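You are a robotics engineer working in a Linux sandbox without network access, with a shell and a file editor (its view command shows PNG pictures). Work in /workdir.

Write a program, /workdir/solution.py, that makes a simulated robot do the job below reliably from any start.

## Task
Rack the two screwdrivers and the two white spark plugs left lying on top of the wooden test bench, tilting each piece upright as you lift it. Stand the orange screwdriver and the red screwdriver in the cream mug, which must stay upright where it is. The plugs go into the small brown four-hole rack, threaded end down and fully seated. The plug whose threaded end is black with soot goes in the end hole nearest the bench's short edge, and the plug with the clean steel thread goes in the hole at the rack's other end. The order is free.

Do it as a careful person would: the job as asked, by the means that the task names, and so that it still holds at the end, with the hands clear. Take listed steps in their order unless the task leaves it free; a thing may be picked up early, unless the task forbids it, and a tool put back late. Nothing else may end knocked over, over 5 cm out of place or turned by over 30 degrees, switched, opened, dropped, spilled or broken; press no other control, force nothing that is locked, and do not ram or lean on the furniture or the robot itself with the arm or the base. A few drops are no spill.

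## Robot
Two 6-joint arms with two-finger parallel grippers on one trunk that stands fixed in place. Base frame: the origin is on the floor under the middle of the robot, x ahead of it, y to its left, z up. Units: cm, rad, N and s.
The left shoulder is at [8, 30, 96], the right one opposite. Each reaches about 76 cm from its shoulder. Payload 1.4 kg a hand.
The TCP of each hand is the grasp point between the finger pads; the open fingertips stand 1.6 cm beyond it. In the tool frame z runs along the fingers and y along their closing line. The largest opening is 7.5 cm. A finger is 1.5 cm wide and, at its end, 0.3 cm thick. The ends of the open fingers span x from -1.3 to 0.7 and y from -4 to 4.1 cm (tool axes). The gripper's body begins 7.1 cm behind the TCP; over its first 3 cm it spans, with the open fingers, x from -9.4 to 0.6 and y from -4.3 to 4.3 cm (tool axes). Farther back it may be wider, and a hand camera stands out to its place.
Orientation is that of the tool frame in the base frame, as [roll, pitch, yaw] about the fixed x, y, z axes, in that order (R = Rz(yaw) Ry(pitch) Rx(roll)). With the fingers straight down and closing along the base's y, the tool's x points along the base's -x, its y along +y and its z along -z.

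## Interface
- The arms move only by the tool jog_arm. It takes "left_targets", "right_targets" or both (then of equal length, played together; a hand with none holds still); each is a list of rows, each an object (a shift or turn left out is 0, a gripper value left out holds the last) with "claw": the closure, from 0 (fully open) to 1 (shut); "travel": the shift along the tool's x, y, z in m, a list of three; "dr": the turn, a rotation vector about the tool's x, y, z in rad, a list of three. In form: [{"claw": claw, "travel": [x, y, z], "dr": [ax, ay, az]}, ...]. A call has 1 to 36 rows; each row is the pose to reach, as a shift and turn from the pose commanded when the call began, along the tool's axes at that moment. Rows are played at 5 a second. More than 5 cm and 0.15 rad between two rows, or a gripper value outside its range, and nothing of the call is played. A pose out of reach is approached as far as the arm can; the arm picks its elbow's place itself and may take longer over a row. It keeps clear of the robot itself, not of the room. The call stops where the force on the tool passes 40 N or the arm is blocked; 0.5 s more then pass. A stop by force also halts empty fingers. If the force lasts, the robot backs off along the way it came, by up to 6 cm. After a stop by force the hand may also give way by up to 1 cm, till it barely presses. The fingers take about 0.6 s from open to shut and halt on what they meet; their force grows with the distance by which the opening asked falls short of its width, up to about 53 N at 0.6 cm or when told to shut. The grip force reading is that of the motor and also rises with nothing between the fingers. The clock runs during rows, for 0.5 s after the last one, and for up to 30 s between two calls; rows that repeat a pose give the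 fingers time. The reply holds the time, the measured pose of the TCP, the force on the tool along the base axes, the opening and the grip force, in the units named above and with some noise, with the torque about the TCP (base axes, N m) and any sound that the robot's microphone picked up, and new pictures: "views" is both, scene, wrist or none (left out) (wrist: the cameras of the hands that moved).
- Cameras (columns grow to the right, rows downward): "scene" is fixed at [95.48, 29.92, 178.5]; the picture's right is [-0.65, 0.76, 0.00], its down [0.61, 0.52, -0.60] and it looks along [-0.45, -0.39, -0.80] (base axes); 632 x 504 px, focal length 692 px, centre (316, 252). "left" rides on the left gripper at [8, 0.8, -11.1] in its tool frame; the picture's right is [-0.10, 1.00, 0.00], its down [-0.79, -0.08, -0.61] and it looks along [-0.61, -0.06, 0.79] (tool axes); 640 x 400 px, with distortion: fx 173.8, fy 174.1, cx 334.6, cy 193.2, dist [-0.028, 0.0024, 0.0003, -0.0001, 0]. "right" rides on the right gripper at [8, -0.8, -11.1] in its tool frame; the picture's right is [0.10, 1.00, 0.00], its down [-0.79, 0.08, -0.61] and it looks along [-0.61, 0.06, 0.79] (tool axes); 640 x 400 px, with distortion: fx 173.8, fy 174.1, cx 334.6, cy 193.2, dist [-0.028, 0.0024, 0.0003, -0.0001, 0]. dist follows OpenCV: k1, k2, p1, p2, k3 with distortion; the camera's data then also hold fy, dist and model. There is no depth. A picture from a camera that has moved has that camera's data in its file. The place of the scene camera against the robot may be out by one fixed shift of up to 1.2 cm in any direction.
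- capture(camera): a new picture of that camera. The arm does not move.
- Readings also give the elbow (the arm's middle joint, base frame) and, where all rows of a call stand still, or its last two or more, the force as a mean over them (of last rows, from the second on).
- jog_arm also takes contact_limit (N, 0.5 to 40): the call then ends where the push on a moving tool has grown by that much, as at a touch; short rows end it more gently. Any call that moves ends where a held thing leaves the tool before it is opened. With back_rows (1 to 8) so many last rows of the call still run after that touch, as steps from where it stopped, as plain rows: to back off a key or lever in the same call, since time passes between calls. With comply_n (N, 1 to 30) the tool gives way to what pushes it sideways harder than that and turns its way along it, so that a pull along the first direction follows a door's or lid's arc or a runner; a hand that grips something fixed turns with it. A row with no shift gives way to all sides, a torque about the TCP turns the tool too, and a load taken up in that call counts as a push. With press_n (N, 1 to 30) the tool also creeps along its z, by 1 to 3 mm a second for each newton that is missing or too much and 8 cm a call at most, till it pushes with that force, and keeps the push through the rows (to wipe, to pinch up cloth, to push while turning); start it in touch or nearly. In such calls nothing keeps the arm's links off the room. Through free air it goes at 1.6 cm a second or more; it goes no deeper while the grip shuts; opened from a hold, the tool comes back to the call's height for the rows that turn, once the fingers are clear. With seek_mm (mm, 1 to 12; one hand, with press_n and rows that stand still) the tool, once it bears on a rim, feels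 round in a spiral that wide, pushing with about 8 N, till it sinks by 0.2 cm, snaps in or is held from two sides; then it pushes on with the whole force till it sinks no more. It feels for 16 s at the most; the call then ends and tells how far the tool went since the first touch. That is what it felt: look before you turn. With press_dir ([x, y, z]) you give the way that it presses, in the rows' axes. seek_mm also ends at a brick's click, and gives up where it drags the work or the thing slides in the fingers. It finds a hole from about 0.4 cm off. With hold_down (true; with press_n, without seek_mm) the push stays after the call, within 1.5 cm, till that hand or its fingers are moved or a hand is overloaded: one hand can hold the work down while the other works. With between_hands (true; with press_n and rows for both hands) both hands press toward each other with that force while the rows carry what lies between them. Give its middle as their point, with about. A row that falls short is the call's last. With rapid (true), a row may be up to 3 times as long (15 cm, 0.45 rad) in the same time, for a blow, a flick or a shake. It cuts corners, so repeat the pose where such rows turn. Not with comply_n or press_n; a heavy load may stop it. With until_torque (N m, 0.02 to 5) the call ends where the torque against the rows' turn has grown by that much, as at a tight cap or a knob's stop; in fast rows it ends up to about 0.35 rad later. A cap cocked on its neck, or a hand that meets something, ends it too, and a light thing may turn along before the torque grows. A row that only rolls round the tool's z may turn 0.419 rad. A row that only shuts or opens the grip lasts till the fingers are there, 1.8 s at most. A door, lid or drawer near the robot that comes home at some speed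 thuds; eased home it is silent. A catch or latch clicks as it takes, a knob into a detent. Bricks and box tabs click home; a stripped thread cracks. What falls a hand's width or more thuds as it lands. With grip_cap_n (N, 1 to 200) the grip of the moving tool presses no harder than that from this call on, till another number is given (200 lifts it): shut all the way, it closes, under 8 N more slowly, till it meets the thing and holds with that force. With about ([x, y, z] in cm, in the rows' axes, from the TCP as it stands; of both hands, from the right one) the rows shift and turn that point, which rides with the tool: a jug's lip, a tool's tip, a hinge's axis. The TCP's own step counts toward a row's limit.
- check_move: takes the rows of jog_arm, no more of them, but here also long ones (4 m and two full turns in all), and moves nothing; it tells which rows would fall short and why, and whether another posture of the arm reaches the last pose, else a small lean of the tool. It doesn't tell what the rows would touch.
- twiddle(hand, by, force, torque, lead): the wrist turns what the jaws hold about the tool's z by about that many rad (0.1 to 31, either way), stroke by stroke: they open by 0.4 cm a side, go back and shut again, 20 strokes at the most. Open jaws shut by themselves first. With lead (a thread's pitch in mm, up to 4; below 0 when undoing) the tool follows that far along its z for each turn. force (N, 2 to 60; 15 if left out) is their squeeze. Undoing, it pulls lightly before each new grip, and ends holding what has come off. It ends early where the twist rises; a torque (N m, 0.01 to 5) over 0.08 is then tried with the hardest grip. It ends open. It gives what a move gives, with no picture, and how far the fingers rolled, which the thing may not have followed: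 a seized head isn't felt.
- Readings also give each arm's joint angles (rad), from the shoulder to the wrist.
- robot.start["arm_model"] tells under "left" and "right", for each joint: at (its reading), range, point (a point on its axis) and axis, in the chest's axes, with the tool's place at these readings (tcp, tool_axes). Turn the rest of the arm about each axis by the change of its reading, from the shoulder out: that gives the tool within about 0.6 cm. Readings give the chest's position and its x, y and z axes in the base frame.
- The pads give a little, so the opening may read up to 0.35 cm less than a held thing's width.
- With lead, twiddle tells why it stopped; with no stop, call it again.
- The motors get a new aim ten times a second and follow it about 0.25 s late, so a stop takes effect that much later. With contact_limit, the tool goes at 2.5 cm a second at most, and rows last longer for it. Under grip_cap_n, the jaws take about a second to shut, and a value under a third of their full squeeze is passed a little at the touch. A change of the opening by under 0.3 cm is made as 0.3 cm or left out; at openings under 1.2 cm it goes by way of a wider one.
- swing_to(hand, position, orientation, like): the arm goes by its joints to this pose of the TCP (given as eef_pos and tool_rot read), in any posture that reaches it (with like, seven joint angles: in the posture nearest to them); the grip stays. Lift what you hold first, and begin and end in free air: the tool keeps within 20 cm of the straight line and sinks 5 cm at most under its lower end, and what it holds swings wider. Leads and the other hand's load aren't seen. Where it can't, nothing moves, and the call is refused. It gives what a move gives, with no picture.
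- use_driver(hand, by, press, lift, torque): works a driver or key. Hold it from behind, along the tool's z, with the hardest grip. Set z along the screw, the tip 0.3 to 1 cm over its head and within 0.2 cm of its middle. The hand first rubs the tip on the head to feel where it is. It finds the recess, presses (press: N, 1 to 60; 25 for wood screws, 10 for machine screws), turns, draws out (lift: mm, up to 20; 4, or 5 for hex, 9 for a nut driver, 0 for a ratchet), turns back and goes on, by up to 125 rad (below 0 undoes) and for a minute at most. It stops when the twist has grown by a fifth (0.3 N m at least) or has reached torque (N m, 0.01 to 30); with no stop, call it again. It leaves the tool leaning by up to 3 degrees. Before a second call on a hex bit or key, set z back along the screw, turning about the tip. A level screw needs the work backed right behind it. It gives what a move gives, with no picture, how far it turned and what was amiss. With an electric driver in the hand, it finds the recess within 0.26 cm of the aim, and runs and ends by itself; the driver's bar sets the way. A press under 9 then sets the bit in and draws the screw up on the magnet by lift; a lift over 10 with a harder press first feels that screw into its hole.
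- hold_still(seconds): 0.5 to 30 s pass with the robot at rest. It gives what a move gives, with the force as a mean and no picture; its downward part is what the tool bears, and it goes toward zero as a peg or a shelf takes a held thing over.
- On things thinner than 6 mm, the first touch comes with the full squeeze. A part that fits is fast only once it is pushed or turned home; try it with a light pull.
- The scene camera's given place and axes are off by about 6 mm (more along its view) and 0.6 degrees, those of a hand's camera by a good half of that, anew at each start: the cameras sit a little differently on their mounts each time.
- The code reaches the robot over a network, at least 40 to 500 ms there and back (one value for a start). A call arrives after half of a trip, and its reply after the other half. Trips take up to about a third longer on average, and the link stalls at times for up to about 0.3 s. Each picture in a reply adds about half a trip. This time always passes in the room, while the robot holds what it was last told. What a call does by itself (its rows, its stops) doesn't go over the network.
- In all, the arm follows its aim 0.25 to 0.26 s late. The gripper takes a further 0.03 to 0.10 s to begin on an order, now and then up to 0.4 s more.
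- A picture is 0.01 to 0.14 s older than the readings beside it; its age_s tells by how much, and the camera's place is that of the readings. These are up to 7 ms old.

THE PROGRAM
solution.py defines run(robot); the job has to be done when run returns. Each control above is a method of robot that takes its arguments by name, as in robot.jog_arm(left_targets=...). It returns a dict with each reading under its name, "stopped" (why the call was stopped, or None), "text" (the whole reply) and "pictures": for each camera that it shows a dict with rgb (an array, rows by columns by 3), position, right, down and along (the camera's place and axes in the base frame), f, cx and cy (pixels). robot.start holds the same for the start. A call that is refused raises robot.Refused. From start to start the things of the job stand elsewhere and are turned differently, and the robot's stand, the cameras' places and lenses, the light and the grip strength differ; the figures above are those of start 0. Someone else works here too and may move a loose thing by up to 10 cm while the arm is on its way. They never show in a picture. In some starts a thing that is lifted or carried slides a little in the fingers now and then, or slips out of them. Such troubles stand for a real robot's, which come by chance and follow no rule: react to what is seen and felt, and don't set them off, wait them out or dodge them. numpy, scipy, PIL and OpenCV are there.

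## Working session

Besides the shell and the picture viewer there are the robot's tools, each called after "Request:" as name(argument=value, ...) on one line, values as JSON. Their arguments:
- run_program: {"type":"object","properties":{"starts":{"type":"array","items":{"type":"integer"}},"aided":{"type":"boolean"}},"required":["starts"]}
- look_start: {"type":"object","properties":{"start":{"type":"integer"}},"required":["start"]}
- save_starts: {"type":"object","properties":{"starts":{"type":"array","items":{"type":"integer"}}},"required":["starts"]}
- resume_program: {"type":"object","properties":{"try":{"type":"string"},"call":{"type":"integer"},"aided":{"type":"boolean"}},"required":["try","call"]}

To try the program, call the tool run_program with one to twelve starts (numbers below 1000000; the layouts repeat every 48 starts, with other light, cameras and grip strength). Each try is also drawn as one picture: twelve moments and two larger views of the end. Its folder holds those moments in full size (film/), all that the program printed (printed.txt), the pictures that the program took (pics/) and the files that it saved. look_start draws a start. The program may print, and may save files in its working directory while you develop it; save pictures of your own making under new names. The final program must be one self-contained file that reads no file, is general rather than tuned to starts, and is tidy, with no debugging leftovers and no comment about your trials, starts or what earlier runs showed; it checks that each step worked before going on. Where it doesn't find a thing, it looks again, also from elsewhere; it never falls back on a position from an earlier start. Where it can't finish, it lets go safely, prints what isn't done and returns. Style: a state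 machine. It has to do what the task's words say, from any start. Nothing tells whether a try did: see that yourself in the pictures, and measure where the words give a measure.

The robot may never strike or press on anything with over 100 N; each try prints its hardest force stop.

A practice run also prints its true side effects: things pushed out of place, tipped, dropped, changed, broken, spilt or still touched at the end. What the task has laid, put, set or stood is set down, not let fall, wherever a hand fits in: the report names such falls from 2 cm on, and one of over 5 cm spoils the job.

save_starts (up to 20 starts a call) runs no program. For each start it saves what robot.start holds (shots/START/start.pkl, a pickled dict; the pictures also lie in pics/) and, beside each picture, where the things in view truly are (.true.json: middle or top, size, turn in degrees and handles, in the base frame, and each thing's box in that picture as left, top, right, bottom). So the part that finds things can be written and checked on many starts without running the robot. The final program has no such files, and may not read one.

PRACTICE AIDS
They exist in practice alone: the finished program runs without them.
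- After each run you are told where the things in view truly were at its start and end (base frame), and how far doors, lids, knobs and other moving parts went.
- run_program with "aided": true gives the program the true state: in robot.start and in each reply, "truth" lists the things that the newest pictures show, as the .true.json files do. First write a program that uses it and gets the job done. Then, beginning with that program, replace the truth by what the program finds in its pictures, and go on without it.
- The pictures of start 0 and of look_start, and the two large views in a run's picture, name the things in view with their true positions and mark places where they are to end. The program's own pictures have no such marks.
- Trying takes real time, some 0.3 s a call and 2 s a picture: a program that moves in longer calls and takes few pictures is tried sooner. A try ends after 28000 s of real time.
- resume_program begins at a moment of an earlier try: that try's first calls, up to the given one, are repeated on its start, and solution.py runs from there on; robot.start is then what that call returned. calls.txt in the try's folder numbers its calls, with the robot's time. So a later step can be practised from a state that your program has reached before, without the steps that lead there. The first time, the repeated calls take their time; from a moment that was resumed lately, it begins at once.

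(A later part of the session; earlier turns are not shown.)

Request:
run_program(starts=[86,71,134,119,61,62,63,64,65,66,67,68], aided=true)

```text
start 86: the program ran to its end; ended at 458 s after 180 calls; force stops 0; side effects: none; picture: runs/020_start86/film.png
truly, at the start (base frame, cm): spare spark plug middle [62.0, -1.0, 87.0], turned 1.0 degrees; fourth plug rack hole top [69.5, 17.0, 87.2], turned 0.0 degrees; short screwdriver middle [54.6, -6.5, 87.3], turned 88.0 degrees; mug middle [74.4, 0.7, 90.7], turned -162.0 degrees; short screwdriver middle [61.7, -17.2, 87.3], turned -139.0 degrees; fouled spark plug middle [50.0, 0.9, 87.0], turned 0.0 degrees; first plug rack hole top [54.5, 17.0, 87.2], turned 0.0 degrees; plug tester blast button middle [56.0, 37.2, 91.2], slid to -0.0 (shut 0.0, open 0.5); plug tester power switch middle [64.0, 35.9, 90.0], turned to -0.0 degrees (shut 0.0, open 50.0); plug tester spark button middle [72.0, 37.2, 91.2], slid to -0.0 (shut 0.0, open 0.5); hitch ball middle [77.0, 28.0, 91.4], turned 0.0 degrees
truly, at the end (base frame, cm): spare spark plug middle [69.6, 17.0, 91.3], turned 53.0 degrees; fourth plug rack hole top [69.5, 17.0, 87.2], turned 0.0 degrees; short screwdriver middle [76.0, 3.0, 94.4], turned 80.0 degrees; mug middle [74.4, 0.8, 90.7], turned -162.0 degrees; short screwdriver middle [75.1, 0.4, 94.2], turned 151.0 degrees; fouled spark plug middle [54.7, 17.1, 91.3], turned 110.0 degrees; first plug rack hole top [54.5, 17.0, 87.2], turned 0.0 degrees; plug tester blast button middle [56.0, 37.2, 91.2], slid to -0.0 (shut 0.0, open 0.5); plug tester power switch middle [64.0, 35.9, 90.0], turned to -0.0 degrees (shut 0.0, open 50.0)
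truly, parts that move: plug tester blast button slides from 0 (shut) to 5 (open) mm: -0 at the start, -0 to -0 on the way, -0 at the end; plug tester power switch turns from 0 (shut) to 50 (open) degrees: -0 at the start, -0 to -0 on the way, -0 at the end; plug tester spark button slides from 0 (shut) to 5 (open) mm: -0 at the start, -0 to -0 on the way, -0 at the end; test bench spark plug drawer slides from 0 (shut) to 359 (open) mm: 0 at the start, 0 to 0 on the way, 0 at the end; lamp tester power switch turns from 0 (shut) to 50 (open) degrees: -0 at the start, -0 to -0 on the way, -0 at the end; lamp tester circuit dial turns from 0 (shut) to 135 (open) degrees: 0 at the start, 0 to 0 on the way, 0 at the end
All four pieces are in place.

start 71: the program ran to its end; ended at 795 s after 317 calls; force stops 0; side effects: none; picture: runs/020_start71/film.png
truly, at the start (base frame, cm): spare spark plug middle [57.0, -11.0, 87.0], turned 1.0 degrees; fourth plug rack hole top [64.5, 7.0, 87.2], turned 0.0 degrees; short screwdriver middle [49.6, -16.5, 87.3], turned 88.0 degrees; mug middle [80.3, -8.4, 90.7], turned 70.0 degrees; short screwdriver middle [57.2, -27.8, 87.3], turned -148.0 degrees; fouled spark plug middle [45.0, -9.1, 87.0], turned 0.0 degrees; first plug rack hole top [49.5, 7.0, 87.2], turned 0.0 degrees; plug tester blast button middle [51.0, 27.2, 91.2], slid to -0.0 (shut 0.0, open 0.5); plug tester power switch middle [59.0, 25.9, 90.0], turned to -0.0 degrees (shut 0.0, open 50.0); plug tester spark button middle [67.0, 27.2, 91.2], slid to -0.0 (shut 0.0, open 0.5); hitch ball middle [72.0, 18.0, 91.4], turned 0.0 degrees
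truly, at the end (base frame, cm): spare spark plug middle [64.6, 7.1, 91.3], turned 61.0 degrees; fourth plug rack hole top [64.5, 7.0, 87.2], turned 0.0 degrees; short screwdriver middle [80.9, -11.4, 94.5], turned 128.0 degrees; mug middle [80.3, -8.4, 90.7], turned 70.0 degrees; short screwdriver middle [78.6, -9.5, 94.2], turned 50.0 degrees; fouled spark plug middle [49.6, 7.0, 91.3], turned -152.0 degrees; first plug rack hole top [49.5, 7.0, 87.2], turned 0.0 degrees; plug tester blast button middle [51.0, 27.2, 91.2], slid to -0.0 (shut 0.0, open 0.5); plug tester power switch middle [59.0, 25.9, 90.0], turned to -0.0 degrees (shut 0.0, open 50.0); plug tester spark button middle [67.0, 27.2, 91.2], slid to -0.0 (shut 0.0, open 0.5)
truly, parts that move: plug tester blast button slides from 0 (shut) to 5 (open) mm: -0 at the start, -0 to -0 on the way, -0 at the end; plug tester power switch turns from 0 (shut) to 50 (open) degrees: -0 at the start, -0 to -0 on the way, -0 at the end; plug tester spark button slides from 0 (shut) to 5 (open) mm: -0 at the start, -0 to -0 on the way, -0 at the end; lamp tester power switch turns from 0 (shut) to 50 (open) degrees: -0 at the start, -0 to -0 on the way, -0 at the end; lamp tester circuit dial turns from 0 (shut) to 135 (open) degrees: 0 at the start, 0 to 0 on the way, 0 at the end
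the clean plug stopped 4.2 cm short
the clean plug stopped 4.2 cm short
the clean plug stopped 4.2 cm short
All four pieces are in place.

start 134: the program ran to its end; ended at 450 s after 188 calls; force stops 0; side effects: none; picture: runs/020_start134/film.png
truly, at the start (base frame, cm): spare spark plug middle [62.0, -1.0, 87.0], turned 1.0 degrees; fourth plug rack hole top [69.5, 17.0, 87.2], turned 0.0 degrees; short screwdriver middle [54.6, -6.5, 87.3], turned 88.0 degrees; mug middle [74.4, 0.7, 90.7], turned -162.0 degrees; short screwdriver middle [61.7, -17.2, 87.3], turned -139.0 degrees; fouled spark plug middle [50.0, 0.9, 87.0], turned 0.0 degrees; first plug rack hole top [54.5, 17.0, 87.2], turned 0.0 degrees; plug tester blast button middle [56.0, 37.2, 91.2], slid to -0.0 (shut 0.0, open 0.5); plug tester power switch middle [64.0, 35.9, 90.0], turned to -0.0 degrees (shut 0.0, open 50.0); plug tester spark button middle [72.0, 37.2, 91.2], slid to -0.0 (shut 0.0, open 0.5); hitch ball middle [77.0, 28.0, 91.4], turned 0.0 degrees
truly, at the end (base frame, cm): spare spark plug middle [69.5, 17.1, 91.3], turned 54.0 degrees; fourth plug rack hole top [69.5, 17.0, 87.2], turned 0.0 degrees; short screwdriver middle [76.7, 2.9, 94.4], turned 55.0 degrees; mug middle [74.4, 0.8, 90.7], turned -161.0 degrees; short screwdriver middle [74.7, 0.9, 94.3], turned 179.0 degrees; fouled spark plug middle [54.4, 16.9, 91.3], turned 123.0 degrees; first plug rack hole top [54.5, 17.0, 87.2], turned 0.0 degrees; plug tester blast button middle [56.0, 37.2, 91.2], slid to -0.0 (shut 0.0, open 0.5); plug tester power switch middle [64.0, 35.9, 90.0], turned to -0.0 degrees (shut 0.0, open 50.0)
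truly, parts that move: plug tester blast button slides from 0 (shut) to 5 (open) mm: -0 at the start, -0 to -0 on the way, -0 at the end; plug tester power switch turns from 0 (shut) to 50 (open) degrees: -0 at the start, -0 to -0 on the way, -0 at the end; plug tester spark button slides from 0 (shut) to 5 (open) mm: -0 at the start, -0 to -0 on the way, -0 at the end; test bench spark plug drawer slides from 0 (shut) to 359 (open) mm: 0 at the start, 0 to 0 on the way, 0 at the end; lamp tester power switch turns from 0 (shut) to 50 (open) degrees: -0 at the start, -0 to -0 on the way, -0 at the end; lamp tester circuit dial turns from 0 (shut) to 135 (open) degrees: 0 at the start, 0 to 0 on the way, 0 at the end
All four pieces are in place.

start 119: the program ran to its end; ended at 315 s after 127 calls; force stops 0; side effects: none; picture: runs/020_start119/film.png
truly, at the start (base frame, cm): spare spark plug middle [57.0, -11.0, 87.0], turned 1.0 degrees; fourth plug rack hole top [64.5, 7.0, 87.2], turned 0.0 degrees; short screwdriver middle [49.6, -16.5, 87.3], turned 88.0 degrees; mug middle [80.3, -8.4, 90.7], turned 70.0 degrees; short screwdriver middle [57.2, -27.8, 87.3], turned -148.0 degrees; fouled spark plug middle [45.0, -9.1, 87.0], turned 0.0 degrees; first plug rack hole top [49.5, 7.0, 87.2], turned 0.0 degrees; plug tester blast button middle [51.0, 27.2, 91.2], slid to -0.0 (shut 0.0, open 0.5); plug tester power switch middle [59.0, 25.9, 90.0], turned to -0.0 degrees (shut 0.0, open 50.0); plug tester spark button middle [67.0, 27.2, 91.2], slid to -0.0 (shut 0.0, open 0.5); hitch ball middle [72.0, 18.0, 91.4], turned 0.0 degrees
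truly, at the end (base frame, cm): spare spark plug middle [64.5, 7.0, 91.3], turned 105.0 degrees; fourth plug rack hole top [64.5, 7.0, 87.2], turned 0.0 degrees; short screwdriver middle [79.2, -8.4, 94.5], turned 93.0 degrees; mug middle [80.3, -8.4, 90.7], turned 71.0 degrees; short screwdriver middle [79.3, -11.3, 94.2], turned 118.0 degrees; fouled spark plug middle [49.6, 6.9, 91.3], turned 66.0 degrees; first plug rack hole top [49.5, 7.0, 87.2], turned 0.0 degrees; plug tester blast button middle [51.0, 27.2, 91.2], slid to -0.0 (shut 0.0, open 0.5); plug tester power switch middle [59.0, 25.9, 90.0], turned to -0.0 degrees (shut 0.0, open 50.0); plug tester spark button middle [67.0, 27.2, 91.2], slid to -0.0 (shut 0.0, open 0.5)
truly, parts that move: plug tester blast button slides from 0 (shut) to 5 (open) mm: -0 at the start, -0 to -0 on the way, -0 at the end; plug tester power switch turns from 0 (shut) to 50 (open) degrees: -0 at the start, -0 to -0 on the way, -0 at the end; plug tester spark button slides from 0 (shut) to 5 (open) mm: -0 at the start, -0 to -0 on the way, -0 at the end; lamp tester power switch turns from 0 (shut) to 50 (open) degrees: -0 at the start, -0 to -0 on the way, -0 at the end; lamp tester circuit dial turns from 0 (shut) to 135 (open) degrees: 0 at the start, 0 to 0 on the way, 0 at the end
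All four pieces are in place.

start 61: the program ran to its end; ended at 621 s after 255 calls; force stops 0; side effects: none; picture: runs/020_start61/film.png
truly, at the start (base frame, cm): spare spark plug middle [62.0, -1.0, 87.0], turned 1.0 degrees; fourth plug rack hole top [69.5, 17.0, 87.2], turned 0.0 degrees; short screwdriver middle [54.6, -6.5, 87.3], turned 88.0 degrees; mug middle [73.9, 4.9, 90.7], turned 100.0 degrees; short screwdriver middle [58.7, -18.0, 87.3], turned 147.0 degrees; fouled spark plug middle [50.0, 0.9, 87.0], turned 0.0 degrees; first plug rack hole top [54.5, 17.0, 87.2], turned 0.0 degrees; plug tester blast button middle [56.0, 37.2, 91.2], slid to -0.0 (shut 0.0, open 0.5); plug tester power switch middle [64.0, 35.9, 90.0], turned to -0.0 degrees (shut 0.0, open 50.0); plug tester spark button middle [72.0, 37.2, 91.2], slid to -0.0 (shut 0.0, open 0.5); hitch ball middle [77.0, 28.0, 91.4], turned 0.0 degrees
truly, at the end (base frame, cm): spare spark plug middle [69.5, 17.0, 91.3], turned -127.0 degrees; fourth plug rack hole top [69.5, 17.0, 87.2], turned 0.0 degrees; short screwdriver middle [73.3, 2.2, 94.2], turned 148.0 degrees; mug middle [73.9, 4.9, 90.7], turned 100.0 degrees; short screwdriver middle [75.7, 4.1, 95.0], turned 148.0 degrees; fouled spark plug middle [54.4, 17.0, 91.3], turned 101.0 degrees; first plug rack hole top [54.5, 17.0, 87.2], turned 0.0 degrees; plug tester blast button middle [56.0, 37.2, 91.2], slid to -0.0 (shut 0.0, open 0.5); plug tester power switch middle [64.0, 35.9, 90.0], turned to -0.0 degrees (shut 0.0, open 50.0)
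truly, parts that move: plug tester blast button slides from 0 (shut) to 5 (open) mm: -0 at the start, -0 to -0 on the way, -0 at the end; plug tester power switch turns from 0 (shut) to 50 (open) degrees: -0 at the start, -0 to -0 on the way, -0 at the end; plug tester spark button slides from 0 (shut) to 5 (open) mm: -0 at the start, -0 to -0 on the way, -0 at the end; test bench spark plug drawer slides from 0 (shut) to 359 (open) mm: 0 at the start, 0 to 0 on the way, 0 at the end; test bench lamp drawer slides from 0 (shut) to 359 (open) mm: 0 at the start, 0 to 0 on the way, 0 at the end; lamp tester circuit dial turns from 0 (shut) to 135 (open) degrees: 0 at the start, 0 to 0 on the way, 0 at the end; lamp tester power switch turns from 0 (shut) to 50 (open) degrees: -0 at the start, -0 to -0 on the way, -0 at the end
carry was interrupted: stopped in row 8 (left hand): the held thing left the tool; the commanded pose is now the measured one
grip was interrupted: stopped in row 6 (left hand): the held thing left the tool; the commanded pose is now the measured one
All four pieces are in place.

start 62: the program ran to its end; ended at 518 s after 224 calls; force stops 0; side effects: none; picture: runs/020_start62/film.png
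truly, at the start (base frame, cm): spare spark plug middle [57.0, -1.1, 87.0], turned 0.0 degrees; fourth plug rack hole top [64.5, 17.0, 87.2], turned 0.0 degrees; short screwdriver middle [51.0, -6.1, 87.3], turned -173.0 degrees; mug middle [72.7, -19.0, 90.7], turned -165.0 degrees; short screwdriver middle [55.9, -21.7, 87.3], turned 97.0 degrees; fouled spark plug middle [45.0, 0.9, 87.0], turned 0.0 degrees; first plug rack hole top [49.5, 17.0, 87.2], turned 0.0 degrees; plug tester blast button middle [51.0, 37.2, 91.2], slid to -0.0 (shut 0.0, open 0.5); plug tester power switch middle [59.0, 35.9, 90.0], turned to -0.0 degrees (shut 0.0, open 50.0); plug tester spark button middle [67.0, 37.2, 91.2], slid to -0.0 (shut 0.0, open 0.5); hitch ball middle [72.0, 28.0, 91.4], turned 0.0 degrees; test bench spark plug drawer middle [70.0, -3.7, 73.8], slid to 0.0 (shut 0.0, open 35.9)
truly, at the end (base frame, cm): spare spark plug middle [64.4, 17.2, 91.3], turned 47.0 degrees; fourth plug rack hole top [64.5, 17.0, 87.2], turned 0.0 degrees; short screwdriver middle [75.4, -17.7, 94.2], turned 146.0 degrees; mug middle [72.7, -19.0, 90.7], turned -164.0 degrees; short screwdriver middle [72.8, -19.3, 94.9], turned 81.0 degrees; fouled spark plug middle [49.4, 17.2, 91.3], turned 22.0 degrees; first plug rack hole top [49.5, 17.0, 87.2], turned 0.0 degrees; plug tester blast button middle [51.0, 37.2, 91.2], slid to -0.0 (shut 0.0, open 0.5); plug tester power switch middle [59.0, 35.9, 90.0], turned to -0.0 degrees (shut 0.0, open 50.0); plug tester spark button middle [67.0, 37.2, 91.2], slid to -0.0 (shut 0.0, open 0.5)
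truly, parts that move: plug tester blast button slides from 0 (shut) to 5 (open) mm: -0 at the start, -0 to -0 on the way, -0 at the end; plug tester power switch turns from 0 (shut) to 50 (open) degrees: -0 at the start, -0 to -0 on the way, -0 at the end; plug tester spark button slides from 0 (shut) to 5 (open) mm: -0 at the start, -0 to -0 on the way, -0 at the end; test bench spark plug drawer slides from 0 (shut) to 359 (open) mm: 0 at the start, 0 to 0 on the way, 0 at the end; test bench lamp drawer slides from 0 (shut) to 359 (open) mm: 0 at the start, 0 to 0 on the way, 0 at the end; lamp tester power switch turns from 0 (shut) to 50 (open) degrees: -0 at the start, -0 to -0 on the way, -0 at the end; lamp tester circuit dial turns from 0 (shut) to 135 (open) degrees: 0 at the start, 0 to 0 on the way, 0 at the end
carry was interrupted: stopped in row 14 (right hand): the held thing left the tool; the commanded pose is now the measured one
All four pieces are in place.

start 63: the program ran to its end; ended at 564 s after 239 calls; force stops 0; side effects: none; picture: runs/020_start63/film.png
truly, at the start (base frame, cm): spare spark plug middle [57.0, -1.0, 87.0], turned 1.0 degrees; fourth plug rack hole top [64.5, 17.0, 87.2], turned 0.0 degrees; short screwdriver middle [49.6, -6.5, 87.3], turned 88.0 degrees; mug middle [67.1, 7.1, 90.7], turned 69.0 degrees; short screwdriver middle [60.9, -18.2, 87.3], turned -61.0 degrees; fouled spark plug middle [45.0, 0.9, 87.0], turned 0.0 degrees; first plug rack hole top [49.5, 17.0, 87.2], turned 0.0 degrees; plug tester power switch middle [59.0, 35.9, 90.0], turned to -0.0 degrees (shut 0.0, open 50.0); plug tester spark button middle [67.0, 37.2, 91.2], slid to -0.0 (shut 0.0, open 0.5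); hitch ball middle [72.0, 28.0, 91.4], turned 0.0 degrees; test bench spark plug drawer middle [70.0, -3.7, 73.8], slid to 0.0 (shut 0.0, open 35.9)
truly, at the end (base frame, cm): spare spark plug middle [64.8, 17.0, 91.3], turned 107.0 degrees; fourth plug rack hole top [64.5, 17.0, 87.2], turned 0.0 degrees; short screwdriver middle [67.3, 4.5, 94.2], turned 100.0 degrees; mug middle [67.1, 7.1, 90.7], turned 69.0 degrees; short screwdriver middle [65.5, 7.0, 94.6], turned 103.0 degrees; fouled spark plug middle [49.4, 17.2, 91.3], turned 139.0 degrees; first plug rack hole top [49.5, 17.0, 87.2], turned 0.0 degrees; plug tester blast button middle [51.0, 37.2, 91.2], slid to -0.0 (shut 0.0, open 0.5); plug tester power switch middle [59.0, 35.9, 90.0], turned to -0.0 degrees (shut 0.0, open 50.0); plug tester spark button middle [67.0, 37.2, 91.2], slid to -0.0 (shut 0.0, open 0.5)
truly, parts that move: plug tester power switch turns from 0 (shut) to 50 (open) degrees: -0 at the start, -0 to -0 on the way, -0 at the end; plug tester spark button slides from 0 (shut) to 5 (open) mm: -0 at the start, -0 to -0 on the way, -0 at the end; test bench spark plug drawer slides from 0 (shut) to 359 (open) mm: 0 at the start, 0 to 0 on the way, 0 at the end; plug tester blast button slides from 0 (shut) to 5 (open) mm: -0 at the start, -0 to -0 on the way, -0 at the end; lamp tester circuit dial turns from 0 (shut) to 135 (open) degrees: 0 at the start, 0 to 0 on the way, 0 at the end; lamp tester power switch turns from 0 (shut) to 50 (open) degrees: -0 at the start, -0 to -0 on the way, -0 at the end; test bench lamp drawer slides from 0 (shut) to 359 (open) mm: 0 at the start, 0 to 0 on the way, 0 at the end
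All four pieces are in place.

start 64: the program ran to its end; ended at 535 s after 202 calls; force stops 0; side effects: none; picture: runs/020_start64/film.png
truly, at the start (base frame, cm): spare spark plug middle [57.0, -1.1, 87.0], turned 0.0 degrees; fourth plug rack hole top [64.5, 17.0, 87.2], turned 0.0 degrees; short screwdriver middle [47.6, -8.7, 87.3], turned 89.0 degrees; mug middle [79.5, -15.2, 90.7], turned -80.0 degrees; short screwdriver middle [53.4, -20.7, 87.3], turned 108.0 degrees; fouled spark plug middle [45.0, 0.9, 87.0], turned 0.0 degrees; first plug rack hole top [49.5, 17.0, 87.2], turned 0.0 degrees; plug tester power switch middle [59.0, 35.9, 90.0], turned to -0.0 degrees (shut 0.0, open 50.0); plug tester spark button middle [67.0, 37.2, 91.2], slid to -0.0 (shut 0.0, open 0.5); hitch ball middle [72.0, 28.0, 91.4], turned 0.0 degrees; test bench spark plug drawer middle [70.0, -3.7, 73.8], slid to 0.0 (shut 0.0, open 35.9)
truly, at the end (base frame, cm): spare spark plug middle [64.5, 17.1, 91.3], turned 114.0 degrees; fourth plug rack hole top [64.5, 17.0, 87.2], turned 0.0 degrees; short screwdriver middle [80.0, -14.5, 94.2], turned 20.0 degrees; mug middle [79.5, -15.1, 90.7], turned -80.0 degrees; short screwdriver middle [77.8, -12.2, 94.7], turned -131.0 degrees; fouled spark plug middle [49.6, 17.0, 91.3], turned 82.0 degrees; first plug rack hole top [49.5, 17.0, 87.2], turned 0.0 degrees; plug tester blast button middle [51.0, 37.2, 91.2], slid to -0.0 (shut 0.0, open 0.5); plug tester power switch middle [59.0, 35.9, 90.0], turned to -0.0 degrees (shut 0.0, open 50.0); plug tester spark button middle [67.0, 37.2, 91.2], slid to -0.0 (shut 0.0, open 0.5)
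truly, parts that move: plug tester power switch turns from 0 (shut) to 50 (open) degrees: -0 at the start, -0 to -0 on the way, -0 at the end; plug tester spark button slides from 0 (shut) to 5 (open) mm: -0 at the start, -0 to -0 on the way, -0 at the end; test bench spark plug drawer slides from 0 (shut) to 359 (open) mm: 0 at the start, 0 to 0 on the way, 0 at the end; plug tester blast button slides from 0 (shut) to 5 (open) mm: -0 at the start, -0 to -0 on the way, -0 at the end; test bench lamp drawer slides from 0 (shut) to 359 (open) mm: 0 at the start, 0 to 0 on the way, 0 at the end; lamp tester power switch turns from 0 (shut) to 50 (open) degrees: -0 at the start, -0 to -0 on the way, -0 at the end; lamp tester circuit dial turns from 0 (shut) to 135 (open) degrees: 0 at the start, 0 to 0 on the way, 0 at the end
grip was interrupted: stopped in row 6 (right hand): the held thing left the tool; the commanded pose is now the measured one
grip was interrupted: stopped in row 7 (right hand): the held thing left the tool; the commanded pose is now the measured one
All four pieces are in place.

start 65: the program ran to its end; ended at 433 s after 192 calls; force stops 0; side effects: none; picture: runs/020_start65/film.png
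truly, at the start (base frame, cm): spare spark plug middle [57.0, -6.0, 87.0], turned 1.0 degrees; fourth plug rack hole top [64.5, 12.0, 87.2], turned 0.0 degrees; short screwdriver middle [49.6, -11.5, 87.3], turned 88.0 degrees; mug middle [70.7, -16.5, 90.7], turned -136.0 degrees; short screwdriver middle [52.4, -23.0, 87.3], turned 68.0 degrees; fouled spark plug middle [45.0, -4.1, 87.0], turned 0.0 degrees; first plug rack hole top [49.5, 12.0, 87.2], turned 0.0 degrees; plug tester spark button middle [67.0, 32.2, 91.2], slid to -0.0 (shut 0.0, open 0.5); hitch ball middle [72.0, 23.0, 91.4], turned 0.0 degrees; test bench lamp drawer middle [70.0, -8.7, 63.3], slid to 0.0 (shut 0.0, open 35.9)
truly, at the end (base frame, cm): spare spark plug middle [64.6, 12.0, 91.3], turned 106.0 degrees; fourth plug rack hole top [64.5, 12.0, 87.2], turned 0.0 degrees; short screwdriver middle [71.8, -13.3, 95.1], turned 68.0 degrees; mug middle [70.7, -16.5, 90.7], turned -136.0 degrees; short screwdriver middle [73.0, -15.9, 94.2], turned 79.0 degrees; fouled spark plug middle [49.5, 12.1, 91.3], turned 94.0 degrees; first plug rack hole top [49.5, 12.0, 87.2], turned 0.0 degrees; plug tester power switch middle [59.0, 30.9, 90.0], turned to -0.0 degrees (shut 0.0, open 50.0); plug tester spark button middle [67.0, 32.2, 91.2], slid to -0.0 (shut 0.0, open 0.5)
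truly, parts that move: plug tester spark button slides from 0 (shut) to 5 (open) mm: -0 at the start, -0 to -0 on the way, -0 at the end; test bench lamp drawer slides from 0 (shut) to 359 (open) mm: 0 at the start, 0 to 0 on the way, 0 at the end; plug tester blast button slides from 0 (shut) to 5 (open) mm: -0 at the start, -0 to -0 on the way, -0 at the end; plug tester power switch turns from 0 (shut) to 50 (open) degrees: -0 at the start, -0 to -0 on the way, -0 at the end; lamp tester circuit dial turns from 0 (shut) to 135 (open) degrees: 0 at the start, 0 to 0 on the way, 0 at the end
grip was interrupted: stopped in row 7 (right hand): the held thing left the tool; the commanded pose is now the measured one
the sooty plug stopped 2.3 cm short
Not done: red screwdriver

start 66: the program ran to its end; ended at 488 s after 203 calls; force stops 0; side effects: none; picture: runs/020_start66/film.png
truly, at the start (base frame, cm): spare spark plug middle [57.0, -6.0, 87.0], turned 1.0 degrees; fourth plug rack hole top [64.5, 12.0, 87.2], turned 0.0 degrees; short screwdriver middle [49.6, -11.5, 87.3], turned 88.0 degrees; mug middle [75.3, -3.9, 90.7], turned 4.0 degrees; short screwdriver middle [52.5, -20.0, 87.3], turned 90.0 degrees; fouled spark plug middle [45.0, -4.1, 87.0], turned 0.0 degrees; first plug rack hole top [49.5, 12.0, 87.2], turned 0.0 degrees; plug tester blast button middle [51.0, 32.2, 91.2], slid to -0.0 (shut 0.0, open 0.5); plug tester power switch middle [59.0, 30.9, 90.0], turned to -0.0 degrees (shut 0.0, open 50.0); plug tester spark button middle [67.0, 32.2, 91.2], slid to -0.0 (shut 0.0, open 0.5); hitch ball middle [72.0, 23.0, 91.4], turned 0.0 degrees; test bench lamp drawer middle [70.0, -8.7, 63.3], slid to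 0.0 (shut 0.0, open 35.9)
truly, at the end (base frame, cm): spare spark plug middle [64.7, 12.1, 91.3], turned 114.0 degrees; fourth plug rack hole top [64.5, 12.0, 87.2], turned 0.0 degrees; short screwdriver middle [74.0, -2.9, 94.3], turned 147.0 degrees; mug middle [75.3, -3.9, 90.7], turned 4.0 degrees; short screwdriver middle [72.5, -5.4, 94.7], turned 143.0 degrees; fouled spark plug middle [49.7, 12.0, 91.3], turned 91.0 degrees; first plug rack hole top [49.5, 12.0, 87.2], turned 0.0 degrees; plug tester blast button middle [51.0, 32.2, 91.2], slid to -0.0 (shut 0.0, open 0.5); plug tester power switch middle [59.0, 30.9, 90.0], turned to -0.0 degrees (shut 0.0, open 50.0); plug tester spark button middle [67.0, 32.2, 91.2], slid to -0.0 (shut 0.0, open 0.5)
truly, parts that move: plug tester blast button slides from 0 (shut) to 5 (open) mm: -0 at the start, -0 to -0 on the way, -0 at the end; plug tester power switch turns from 0 (shut) to 50 (open) degrees: -0 at the start, -0 to -0 on the way, -0 at the end; plug tester spark button slides from 0 (shut) to 5 (open) mm: -0 at the start, -0 to -0 on the way, -0 at the end; test bench lamp drawer slides from 0 (shut) to 359 (open) mm: 0 at the start, 0 to 0 on the way, 0 at the end; lamp tester power switch turns from 0 (shut) to 50 (open) degrees: -0 at the start, -0 to -0 on the way, -0 at the end; lamp tester circuit dial turns from 0 (shut) to 135 (open) degrees: 0 at the start, 0 to 0 on the way, 0 at the end
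All four pieces are in place.

start 67: the program ran to its end; ended at 562 s after 229 calls; force stops 0; side effects: none; picture: runs/020_start67/film.png
truly, at the start (base frame, cm): spare spark plug middle [57.0, -1.0, 87.0], turned 1.0 degrees; fourth plug rack hole top [64.5, 17.0, 87.2], turned 0.0 degrees; short screwdriver middle [49.6, -6.5, 87.3], turned 88.0 degrees; mug middle [80.6, 4.1, 90.7], turned -10.0 degrees; short screwdriver middle [61.6, -18.0, 87.3], turned -117.0 degrees; fouled spark plug middle [45.0, 0.9, 87.0], turned 0.0 degrees; first plug rack hole top [49.5, 17.0, 87.2], turned 0.0 degrees; plug tester blast button middle [51.0, 37.2, 91.2], slid to -0.0 (shut 0.0, open 0.5); plug tester power switch middle [59.0, 35.9, 90.0], turned to -0.0 degrees (shut 0.0, open 50.0); plug tester spark button middle [67.0, 37.2, 91.2], slid to -0.0 (shut 0.0, open 0.5); hitch ball middle [72.0, 28.0, 91.4], turned 0.0 degrees; test bench spark plug drawer middle [70.0, -3.7, 73.8], slid to 0.0 (shut 0.0, open 35.9)
truly, at the end (base frame, cm): spare spark plug middle [64.5, 17.0, 91.3], turned 47.0 degrees; fourth plug rack hole top [64.5, 17.0, 87.2], turned 0.0 degrees; short screwdriver middle [78.4, 2.7, 94.5], turned 75.0 degrees; mug middle [80.5, 4.0, 90.7], turned -11.0 degrees; short screwdriver middle [78.4, 5.6, 94.2], turned 62.0 degrees; fouled spark plug middle [49.6, 17.2, 91.3], turned 98.0 degrees; first plug rack hole top [49.5, 17.0, 87.2], turned 0.0 degrees; plug tester blast button middle [51.0, 37.2, 91.2], slid to -0.0 (shut 0.0, open 0.5); plug tester power switch middle [59.0, 35.9, 90.0], turned to -0.0 degrees (shut 0.0, open 50.0); plug tester spark button middle [67.0, 37.2, 91.2], slid to -0.0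 (shut 0.0, open 0.5)
truly, parts that move: plug tester blast button slides from 0 (shut) to 5 (open) mm: -0 at the start, -0 to -0 on the way, -0 at the end; plug tester power switch turns from 0 (shut) to 50 (open) degrees: -0 at the start, -0 to -0 on the way, -0 at the end; plug tester spark button slides from 0 (shut) to 5 (open) mm: -0 at the start, -0 to -0 on the way, -0 at the end; test bench spark plug drawer slides from 0 (shut) to 359 (open) mm: 0 at the start, 0 to 0 on the way, 0 at the end; test bench lamp drawer slides from 0 (shut) to 359 (open) mm: 0 at the start, 0 to 0 on the way, 0 at the end; lamp tester power switch turns from 0 (shut) to 50 (open) degrees: -0 at the start, -0 to -0 on the way, -0 at the end; lamp tester circuit dial turns from 0 (shut) to 135 (open) degrees: 0 at the start, 0 to 0 on the way, 0 at the end
All four pieces are in place.

start 68: the program ran to its end; ended at 444 s after 183 calls; force stops 0; side effects: none; picture: runs/020_start68/film.png
truly, at the start (base frame, cm): spare spark plug middle [62.0, -6.1, 87.0], turned 0.0 degrees; fourth plug rack hole top [69.5, 12.0, 87.2], turned 0.0 degrees; short screwdriver middle [55.4, -4.4, 87.3], turned 9.0 degrees; mug middle [77.9, -8.6, 90.7], turned -16.0 degrees; short screwdriver middle [61.3, -23.5, 87.3], turned 40.0 degrees; fouled spark plug middle [50.0, -4.1, 87.0], turned 0.0 degrees; first plug rack hole top [54.5, 12.0, 87.2], turned 0.0 degrees; plug tester blast button middle [56.0, 32.2, 91.2], slid to -0.0 (shut 0.0, open 0.5); plug tester power switch middle [64.0, 30.9, 90.0], turned to -0.0 degrees (shut 0.0, open 50.0); plug tester spark button middle [72.0, 32.2, 91.2], slid to -0.0 (shut 0.0, open 0.5); hitch ball middle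 [77.0, 23.0, 91.4], turned 0.0 degrees; test bench spark plug drawer middle [75.0, -8.7, 73.8], slid to 0.0 (shut 0.0, open 35.9)
truly, at the end (base frame, cm): spare spark plug middle [69.6, 12.1, 91.3], turned 58.0 degrees; fourth plug rack hole top [69.5, 12.0, 87.2], turned 0.0 degrees; short screwdriver middle [76.3, -9.3, 94.2], turned 67.0 degrees; mug middle [77.9, -8.6, 90.7], turned -16.0 degrees; short screwdriver middle [75.9, -6.4, 94.6], turned 140.0 degrees; fouled spark plug middle [54.7, 12.2, 91.3], turned 122.0 degrees; first plug rack hole top [54.5, 12.0, 87.2], turned 0.0 degrees; plug tester blast button middle [56.0, 32.2, 91.2], slid to -0.0 (shut 0.0, open 0.5); plug tester power switch middle [64.0, 30.9, 90.0], turned to -0.0 degrees (shut 0.0, open 50.0)
truly, parts that move: plug tester blast button slides from 0 (shut) to 5 (open) mm: -0 at the start, -0 to -0 on the way, -0 at the end; plug tester power switch turns from 0 (shut) to 50 (open) degrees: -0 at the start, -0 to -0 on the way, -0 at the end; plug tester spark button slides from 0 (shut) to 5 (open) mm: -0 at the start, -0 to -0 on the way, -0 at the end; test bench spark plug drawer slides from 0 (shut) to 359 (open) mm: 0 at the start, 0 to 0 on the way, 0 at the end; test bench lamp drawer slides from 0 (shut) to 359 (open) mm: 0 at the start, 0 to 0 on the way, 0 at the end; lamp tester power switch turns from 0 (shut) to 50 (open) degrees: -0 at the start, -0 to -0 on the way, -0 at the end; lamp tester circuit dial turns from 0 (shut) to 135 (open) degrees: 0 at the start, 0 to 0 on the way, 0 at the end
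All four pieces are in place.
```

```bash
cd /workdir/runs; grep -c "STATE peek" 020_*/notes.txt | tr '\n' ' '; echo; grep -E "STATE|grasp|cpu|^[0-9]+ 0 |setdown" 020_start65/notes.txt | cut -c1-230 | awk '!/STATE (approach|grip|carry|align|lower)/' | tail -42
```

```text
020_start119/notes.txt:0 020_start134/notes.txt:0 020_start61/notes.txt:0 020_start62/notes.txt:0 020_start63/notes.txt:0 020_start64/notes.txt:0 020_start65/notes.txt:0 020_start66/notes.txt:0 020_start67/notes.txt:0 020_start68/notes.txt:0 020_start71/notes.txt:0 020_start86/notes.txt:0 
110 cpu 61.71 [[ora [ 72.9 -15.8  87.5] True] [red [ 73.  -18.4  87.3] False] [cle [47.5  5.5 92. ] False] [soo [44.5 -0.  87. ] False]]
115 STATE release clean plug right
119 cpu 64.80 [[ora [ 72.9 -15.8  87.5] True] [red [ 73.  -18.4  87.3] False] [cle [47.5  5.7 87. ] False] [soo [44.4  0.  87. ] False]]
119 STATE look clean plug right
122 0 [[[72.90 -18.40 87.30] 0.86] [[68.90 -14.10 87.10] 0.75] [[74.20 -19.20 87.30] 0.80]]
122 cpu 66.14 [[ora [ 72.9 -15.9  87.6] True] [red [ 72.9 -18.4  87.3] False] [cle [47.5  5.7 87. ] False] [soo [44.5 -0.  87. ] False]]
122 STATE choose clean plug right
122 grasp clean plug left 0.26 [ 0.81 -0.   -0.59] [-0.88 -0.    6.05] 3.80
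126 cpu 70.24 [[ora [ 72.9 -15.9  87.6] True] [red [ 72.9 -18.4  87.3] False] [cle [47.4  5.7 87. ] False] [soo [44.5 -0.1 87. ] False]]
128 cpu 73.62 [[ora [ 72.9 -15.9  87.6] True] [red [ 72.9 -18.4  87.3] False] [cle [47.4  5.7 87. ] False] [soo [44.5 -0.  87. ] False]]
134 cpu 74.61 [[ora [ 72.9 -15.9  87.6] True] [red [ 72.9 -18.4  87.3] False] [cle [47.4  5.8 91.1] False] [soo [44.5 -0.  87. ] False]]
134 setdown True 0.00 [64.03 11.98 87.2 ] [0. 0. 1.]
137 cpu 75.73 [[ora [ 72.9 -15.9  87.6] True] [red [ 72.9 -18.4  87.3] False] [cle [64.  11.6 94.4] False] [soo [44.5 -0.  87. ] False]]
141 cpu 76.79 [[ora [ 72.9 -15.9  87.6] True] [red [ 72.9 -18.4  87.3] False] [cle [64.1 12.  91.2] False] [soo [44.5 -0.  87. ] False]]
145 STATE release clean plug left
149 cpu 79.03 [[ora [ 72.9 -15.9  87.6] True] [red [ 72.9 -18.4  87.3] False] [cle [64.1 12.  87.2] True] [soo [44.5 -0.  87. ] False]]
149 STATE look clean plug left
152 0 [[[72.90 -18.40 87.30] 0.86] [[68.80 -14.00 87.10] 0.75] [[74.10 -19.70 87.30] 0.80]]
152 cpu 80.51 [[ora [ 72.9 -15.9  87.5] True] [red [ 72.9 -18.4  87.3] False] [cle [64.1 12.  87.2] True] [soo [44.5 -0.  87. ] False]]
152 STATE choose clean plug left
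152 grasp sooty plug right 1.01 [ 0.81 -0.   -0.59] [-0.88 -0.    6.05] 3.80
155 cpu 85.24 [[ora [ 72.9 -15.9  87.5] True] [red [ 72.9 -18.4  87.3] False] [cle [64.1 12.  87.2] True] [soo [44.5  0.  87. ] False]]
157 cpu 88.04 [[ora [ 72.9 -15.9  87.5] True] [red [ 72.9 -18.4  87.3] False] [cle [64.  12.1 87.2] True] [soo [44.4  0.  87. ] False]]
161 cpu 89.13 [[ora [ 72.9 -15.9  87.5] True] [red [ 72.9 -18.4  87.3] False] [cle [64.  12.1 87.2] True] [soo [44.3  0.1 91.4] False]]
161 setdown True 0.00 [49.03 12.01 87.2 ] [0. 0. 1.]
164 cpu 90.36 [[ora [ 72.9 -15.9  87.5] True] [red [ 72.9 -18.4  87.3] False] [cle [64.  12.1 87.2] True] [soo [49.1 12.3 93.8] False]]
166 cpu 91.24 [[ora [ 72.9 -15.9  87.5] True] [red [ 72.9 -18.4  87.3] False] [cle [64.  12.1 87.2] True] [soo [49.1 12.2 91.1] False]]
171 cpu 92.40 [[ora [ 72.9 -15.9  87.5] True] [red [ 72.9 -18.4  87.3] False] [cle [64.  12.1 87.2] True] [soo [48.8 12.3 91.1] False]]
176 cpu 93.55 [[ora [ 72.9 -15.9  87.5] True] [red [ 72.9 -18.4  87.3] False] [cle [64.  12.1 87.2] True] [soo [49.1 12.2 91.1] False]]
180 STATE release sooty plug right
184 cpu 96.26 [[ora [ 72.9 -15.9  87.5] True] [red [ 72.9 -18.4  87.3] False] [cle [64.1 12.  87.2] True] [soo [49.1 12.  87.2] True]]
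184 STATE look sooty plug right
187 0 [[[72.90 -18.50 87.30] 0.86] [[68.90 -14.00 87.10] 0.74] [[74.10 -19.80 87.30] 0.82]]
187 cpu 97.58 [[ora [ 73.  -16.   87.6] True] [red [ 72.9 -18.5  87.3] False] [cle [64.1 12.  87.2] True] [soo [49.  11.9 87.2] True]]
187 STATE choose sooty plug right
187 STATE search sooty plug right
189 0 [[[72.90 -18.50 87.30] 0.85] [[68.80 -14.10 86.90] 0.75] [[88.80 -34.10 87.30] 0.42] [[74.10 -19.70 87.30] 0.80] [[73.90 -13.60 86.80] 0.44] [[68.50 -13.70 87.10] 0.75]]
189 cpu 101.71 [[ora [ 72.9 -15.8  87.6] True] [red [ 72.9 -18.5  87.3] False] [cle [64.1 12.  87.2] True] [soo [49.1 11.9 87.2] True]]
189 STATE look sooty plug right
192 0 [[[73.00 -18.50 87.30] 0.84] [[68.90 -14.00 87.10] 0.75] [[88.60 -33.90 87.30] 0.40] [[74.10 -19.80 87.30] 0.80]]
192 cpu 103.13 [[ora [ 72.9 -15.9  87.6] True] [red [ 73.  -18.5  87.3] False] [cle [64.1 12.  87.2] True] [soo [49.  11.9 87.2] True]]
192 STATE choose sooty plug right
```

View /workdir/runs/020_start65/film.png

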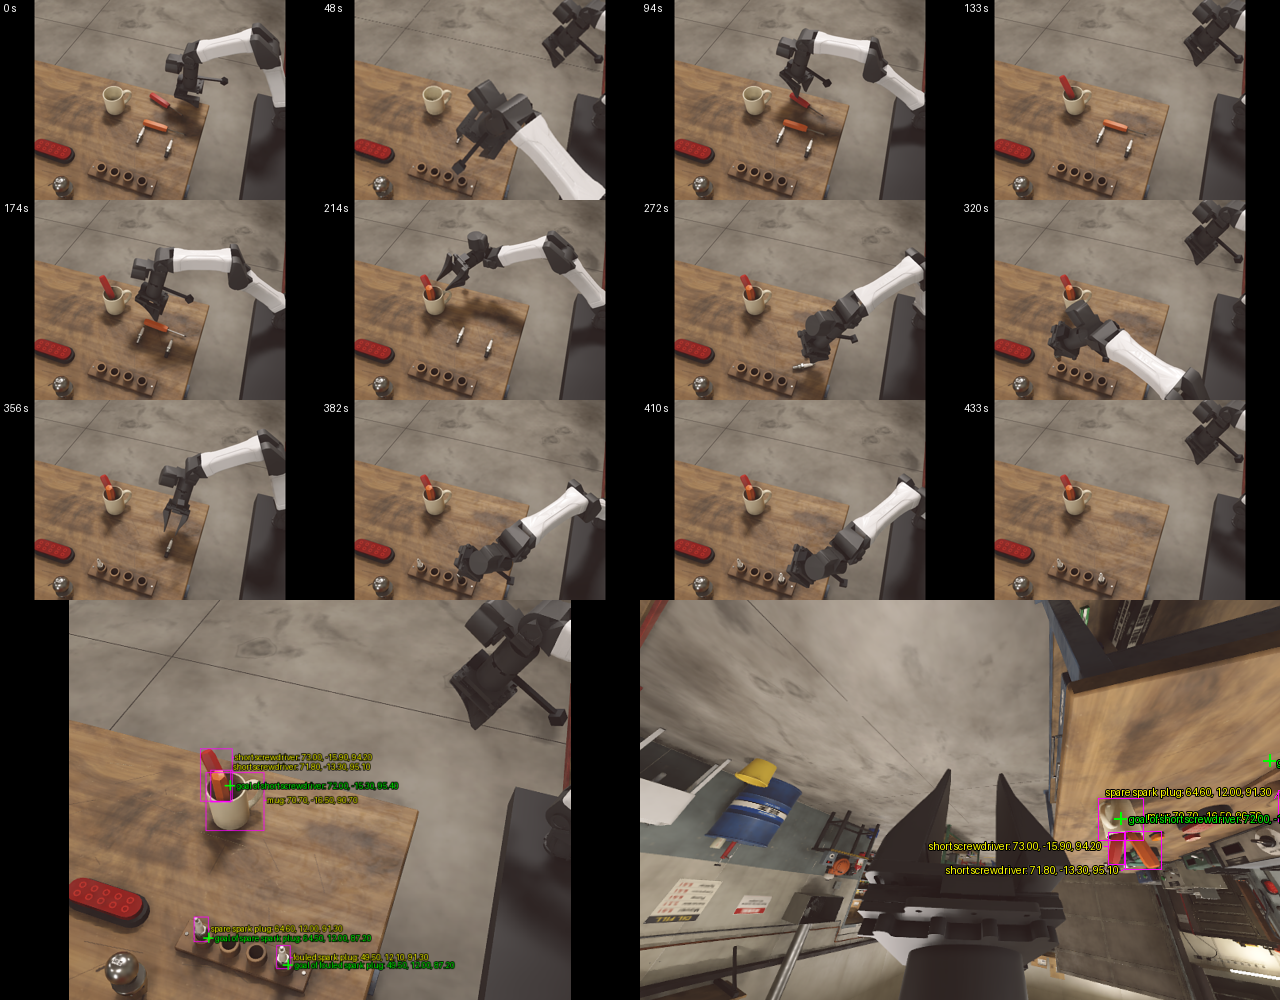

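```bash
cd /workdir/runs; grep -E "^[0-9]+ 0 " 020_start65/notes.txt | cut -c1-230 | head -12; echo; awk '/grasp clean/{p=1} p' 020_start71/notes.txt | grep -E "grasp|setdown|held|off|sunk|short|width|swung|bench" | cut -c1-150 | head -75
```

```text
28 0 [[[69.20 -29.10 87.30] 0.44] [[44.10 -20.00 87.30] 0.88] [[65.80 -29.00 87.30] 0.43] [[47.30 -21.60 87.30] 0.57] [[65.80 -28.90 87.30] 0.42] [[44.10 -20.00 87.30] 0.88] [[46.40 -20.90 87.30] 0.61] [[44.10 -20.00 87.30] 0.91] 
29 0 [[[44.10 -20.00 87.30] 0.98] [[47.00 -22.10 87.30] 0.51] [[44.10 -20.00 87.30] 0.83]]
32 0 [[[43.90 -19.80 87.30] 1.18] [[65.70 -28.80 87.30] 0.40] [[43.90 -19.80 87.30] 1.02] [[65.70 -28.80 87.30] 0.40] [[66.50 -29.30 87.30] 0.42] [[65.70 -28.80 87.30] 0.40] [[43.80 -19.80 87.30] 1.05] [[65.70 -28.80 87.30] 0.40] 
34 0 [[[44.00 -19.80 87.30] 1.15] [[65.50 -29.10 87.30] 0.40] [[65.30 -29.10 87.30] 0.54] [[65.70 -29.00 87.30] 0.43] [[43.60 -19.70 87.30] 0.90] [[75.20 -17.50 87.50] 0.49] [[68.80 -19.10 87.80] 0.43] [[65.70 -29.00 87.30] 0.44] 
49 0 [[[70.80 -15.30 86.80] 0.81] [[72.50 -15.80 87.00] 0.59] [[89.10 -33.40 87.30] 0.46] [[72.40 -16.90 87.30] 0.40] [[74.30 -18.80 87.30] 0.82] [[72.40 -16.90 87.30] 0.40] [[89.10 -33.40 87.30] 0.46] [[90.90 -35.20 87.30] 0.45] 
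52 0 [[[73.90 -18.50 87.30] 1.00] [[69.50 -13.50 86.80] 0.81] [[72.30 -16.40 87.00] 0.76] [[89.00 -33.50 87.30] 0.42] [[89.00 -33.50 87.30] 0.42] [[90.70 -35.00 87.30] 0.42]]
66 0 [[[73.60 -18.10 87.30] 1.01] [[71.10 -15.70 86.80] 0.87] [[74.50 -19.20 88.20] 0.62]]
94 0 [[[73.00 -18.40 87.30] 0.85] [[68.90 -14.00 87.10] 0.75] [[74.30 -19.10 87.30] 0.80]]
122 0 [[[72.90 -18.40 87.30] 0.86] [[68.90 -14.10 87.10] 0.75] [[74.20 -19.20 87.30] 0.80]]
152 0 [[[72.90 -18.40 87.30] 0.86] [[68.80 -14.00 87.10] 0.75] [[74.10 -19.70 87.30] 0.80]]
187 0 [[[72.90 -18.50 87.30] 0.86] [[68.90 -14.00 87.10] 0.74] [[74.10 -19.80 87.30] 0.82]]
189 0 [[[72.90 -18.50 87.30] 0.85] [[68.80 -14.10 86.90] 0.75] [[88.80 -34.10 87.30] 0.42] [[74.10 -19.70 87.30] 0.80] [[73.90 -13.60 86.80] 0.44] [[68.50 -13.70 87.10] 0.75]]

104 grasp clean plug right 1.55 [ 0.89  0.13 -0.44] [-1.17 -0.16  5.87] 3.80
107 bench [0.79 29.92] [ 0.25  0.16 -0.19] [ 0.12 -0.12  0.16]
109 bench [0.78 27.35] [ 0.1   0.07 -0.08] [ 0.11 -0.08  0.07]
111 width 1.13
113 bench [0.78 27.20] [-0.05  0.19 -0.01] [ 0.03  0.02 -0.09]
113 held [-0.02 -0.02  0.01] 0.05
113 setdown True 0.00 [63.33  7.21 87.2 ] [0. 0. 1.]
116 bench [0.63 14.84] [-0.4  -0.15  0.24] [ 0.05 -0.02 -0.06]
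116 held [ 0.    0.03 -0.01] 0.07
116 off [0.18 0.12 3.5 ]
118 bench [0.65 14.67] [-0.1  -0.15 -0.01] [0.01 0.01 0.02]
118 held [ 0.08 -0.01 -0.02] 0.08
118 off [-0.02  0.01  0.17]
119 sunk [0.   0.   2.73] [-0.05  0.01  0.08]
120 sunk [0.   0.   1.36] [-0.04 -0.07  0.  ]
121 sunk [0. 0. 0.] [-0.07 -0.01 -0.06]
121 short [-0.07 -0.01 -0.06]
125 bench [0.72 18.11] [-0.27  0.04 -0.15] [ 0.08 -0.09 -0.12]
128 grasp sooty plug right 0.00 [ 0.9   0.   -0.44] [-0.9   0.    5.87] 3.80
131 bench [0.79 28.88] [-0.01 -0.04 -0.21] [ 0.06 -0.1  -0.  ]
133 bench [0.82 27.56] [0.03 0.18 0.04] [ 0.02 -0.02 -0.04]
135 width 1.17
137 bench [0.81 27.20] [ 0.01  0.05 -0.  ] [0.02 0.02 0.  ]
137 held [0.18 0.08 0.15] 0.47
137 setdown True 0.67 [48.33  7.17 87.2 ] [0. 0. 1.]
140 bench [0.78 19.85] [-0.51  0.06 -0.2 ] [-0.01 -0.17 -0.09]
140 held [-0.    0.   -0.11] 0.21
140 off [ 0.32 -0.07  2.49]
142 bench [0.68 13.28] [-0.05  0.02  0.06] [-0.05  0.01  0.07]
142 held [ 0.03  0.03 -0.11] 0.20
142 off [0.03 0.02 0.17]
143 sunk [0.   0.   2.73] [-0.15 -0.08 -0.89]
144 sunk [0.   0.   1.36] [-0.13 -0.09 -0.09]
145 sunk [0. 0. 0.] [0.15 0.1  0.49]
146 sunk [0. 0. 0.] [ 0.   -0.08  0.13]
146 short [ 0.   -0.08  0.13]
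150 bench [0.68 12.37] [ 0.08 -0.08  0.31] [-0.11  0.18  0.09]
153 grasp clean plug right 0.00 [ 0.9  -0.   -0.44] [-0.64  0.    5.87] 3.80
156 bench [0.78 23.19] [-0.68 -0.25  0.07] [ 0.09 -0.02 -0.26]
158 bench [0.63 14.23] [-0.12 -0.15 -0.16] [ 0.13 -0.13 -0.08]
163 width 1.13
165 bench [0.75 22.78] [-0.1  -0.05  0.3 ] [-0.11  0.14 -0.12]
165 held [ 0.12 -0.04 -0.12] 0.27
165 setdown True 0.00 [63.33  7.21 87.2 ] [0. 0. 1.]
167 bench [0.62 11.87] [-0.04 -0.11  0.08] [-0.03 -0.03  0.12]
167 held [-0.11 -0.   -0.  ] 0.26
167 off [0.56 0.09 4.33]
172 bench [0.66 9.68] [-0.06 -0.36 -0.09] [ 0.11 -0.17  0.26]
172 held [ 0.15  0.02 -0.09] 0.22
172 off [2.29 1.31 4.2 ]
177 bench [0.57 11.69] [-0.02  0.   -0.03] [ 0.02 -0.02  0.01]
177 held [-0.07  0.04 -0.05] 0.21
177 off [1.28 0.95 2.43]
182 bench [0.60 12.14] [-0.06  0.09  0.08] [-0.03  0.04 -0.07]
182 held [-0.14  0.05 -0.1 ] 0.17
182 off [1.4  0.97 2.47]
187 bench [0.62 13.50] [-0.1  -0.02 -0.03] [-0.02  0.   -0.05]
187 held [-0.01  0.02  0.09] 0.26
187 off [0.53 0.27 0.4 ]
192 sunk [0.   0.   2.73] [1.07 0.51 1.68]
193 sunk [0.   0.   1.36] [0.73 0.52 2.88]
193 short [0.73 0.52 4.25]
195 bench [0.63 13.29] [0.05 0.   0.04] [-0.04  0.07  0.02]
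195 held [ 0.02 -0.01  0.11] 0.13
195 off [0.62 0.24 0.38]
200 bench [0.63 13.76] [-0.09  0.03 -0.12] [ 0.02 -0.08 -0.07]
200 held [ 0.04 -0.01  0.05] 0.24
200 off [0.43 0.21 0.44]
205 bench [0.62 13.47] [-0.08  0.02 -0.07] [ 0.01 -0.04 -0.06]
205 held [ 0.12  0.01 -0.04] 0.12
205 off [0.52 0.26 0.44]
210 bench [0.64 13.94] [-0.1   0.04  0.  ] [-0.02 -0.01 -0.1 ]
210 held [-0.05 -0.01  0.05] 0.24
210 off [0.46 0.1  0.47]
215 bench [0.64 13.80] [-0.01 -0.03  0.03] [-0.01  0.03 -0.02]
```

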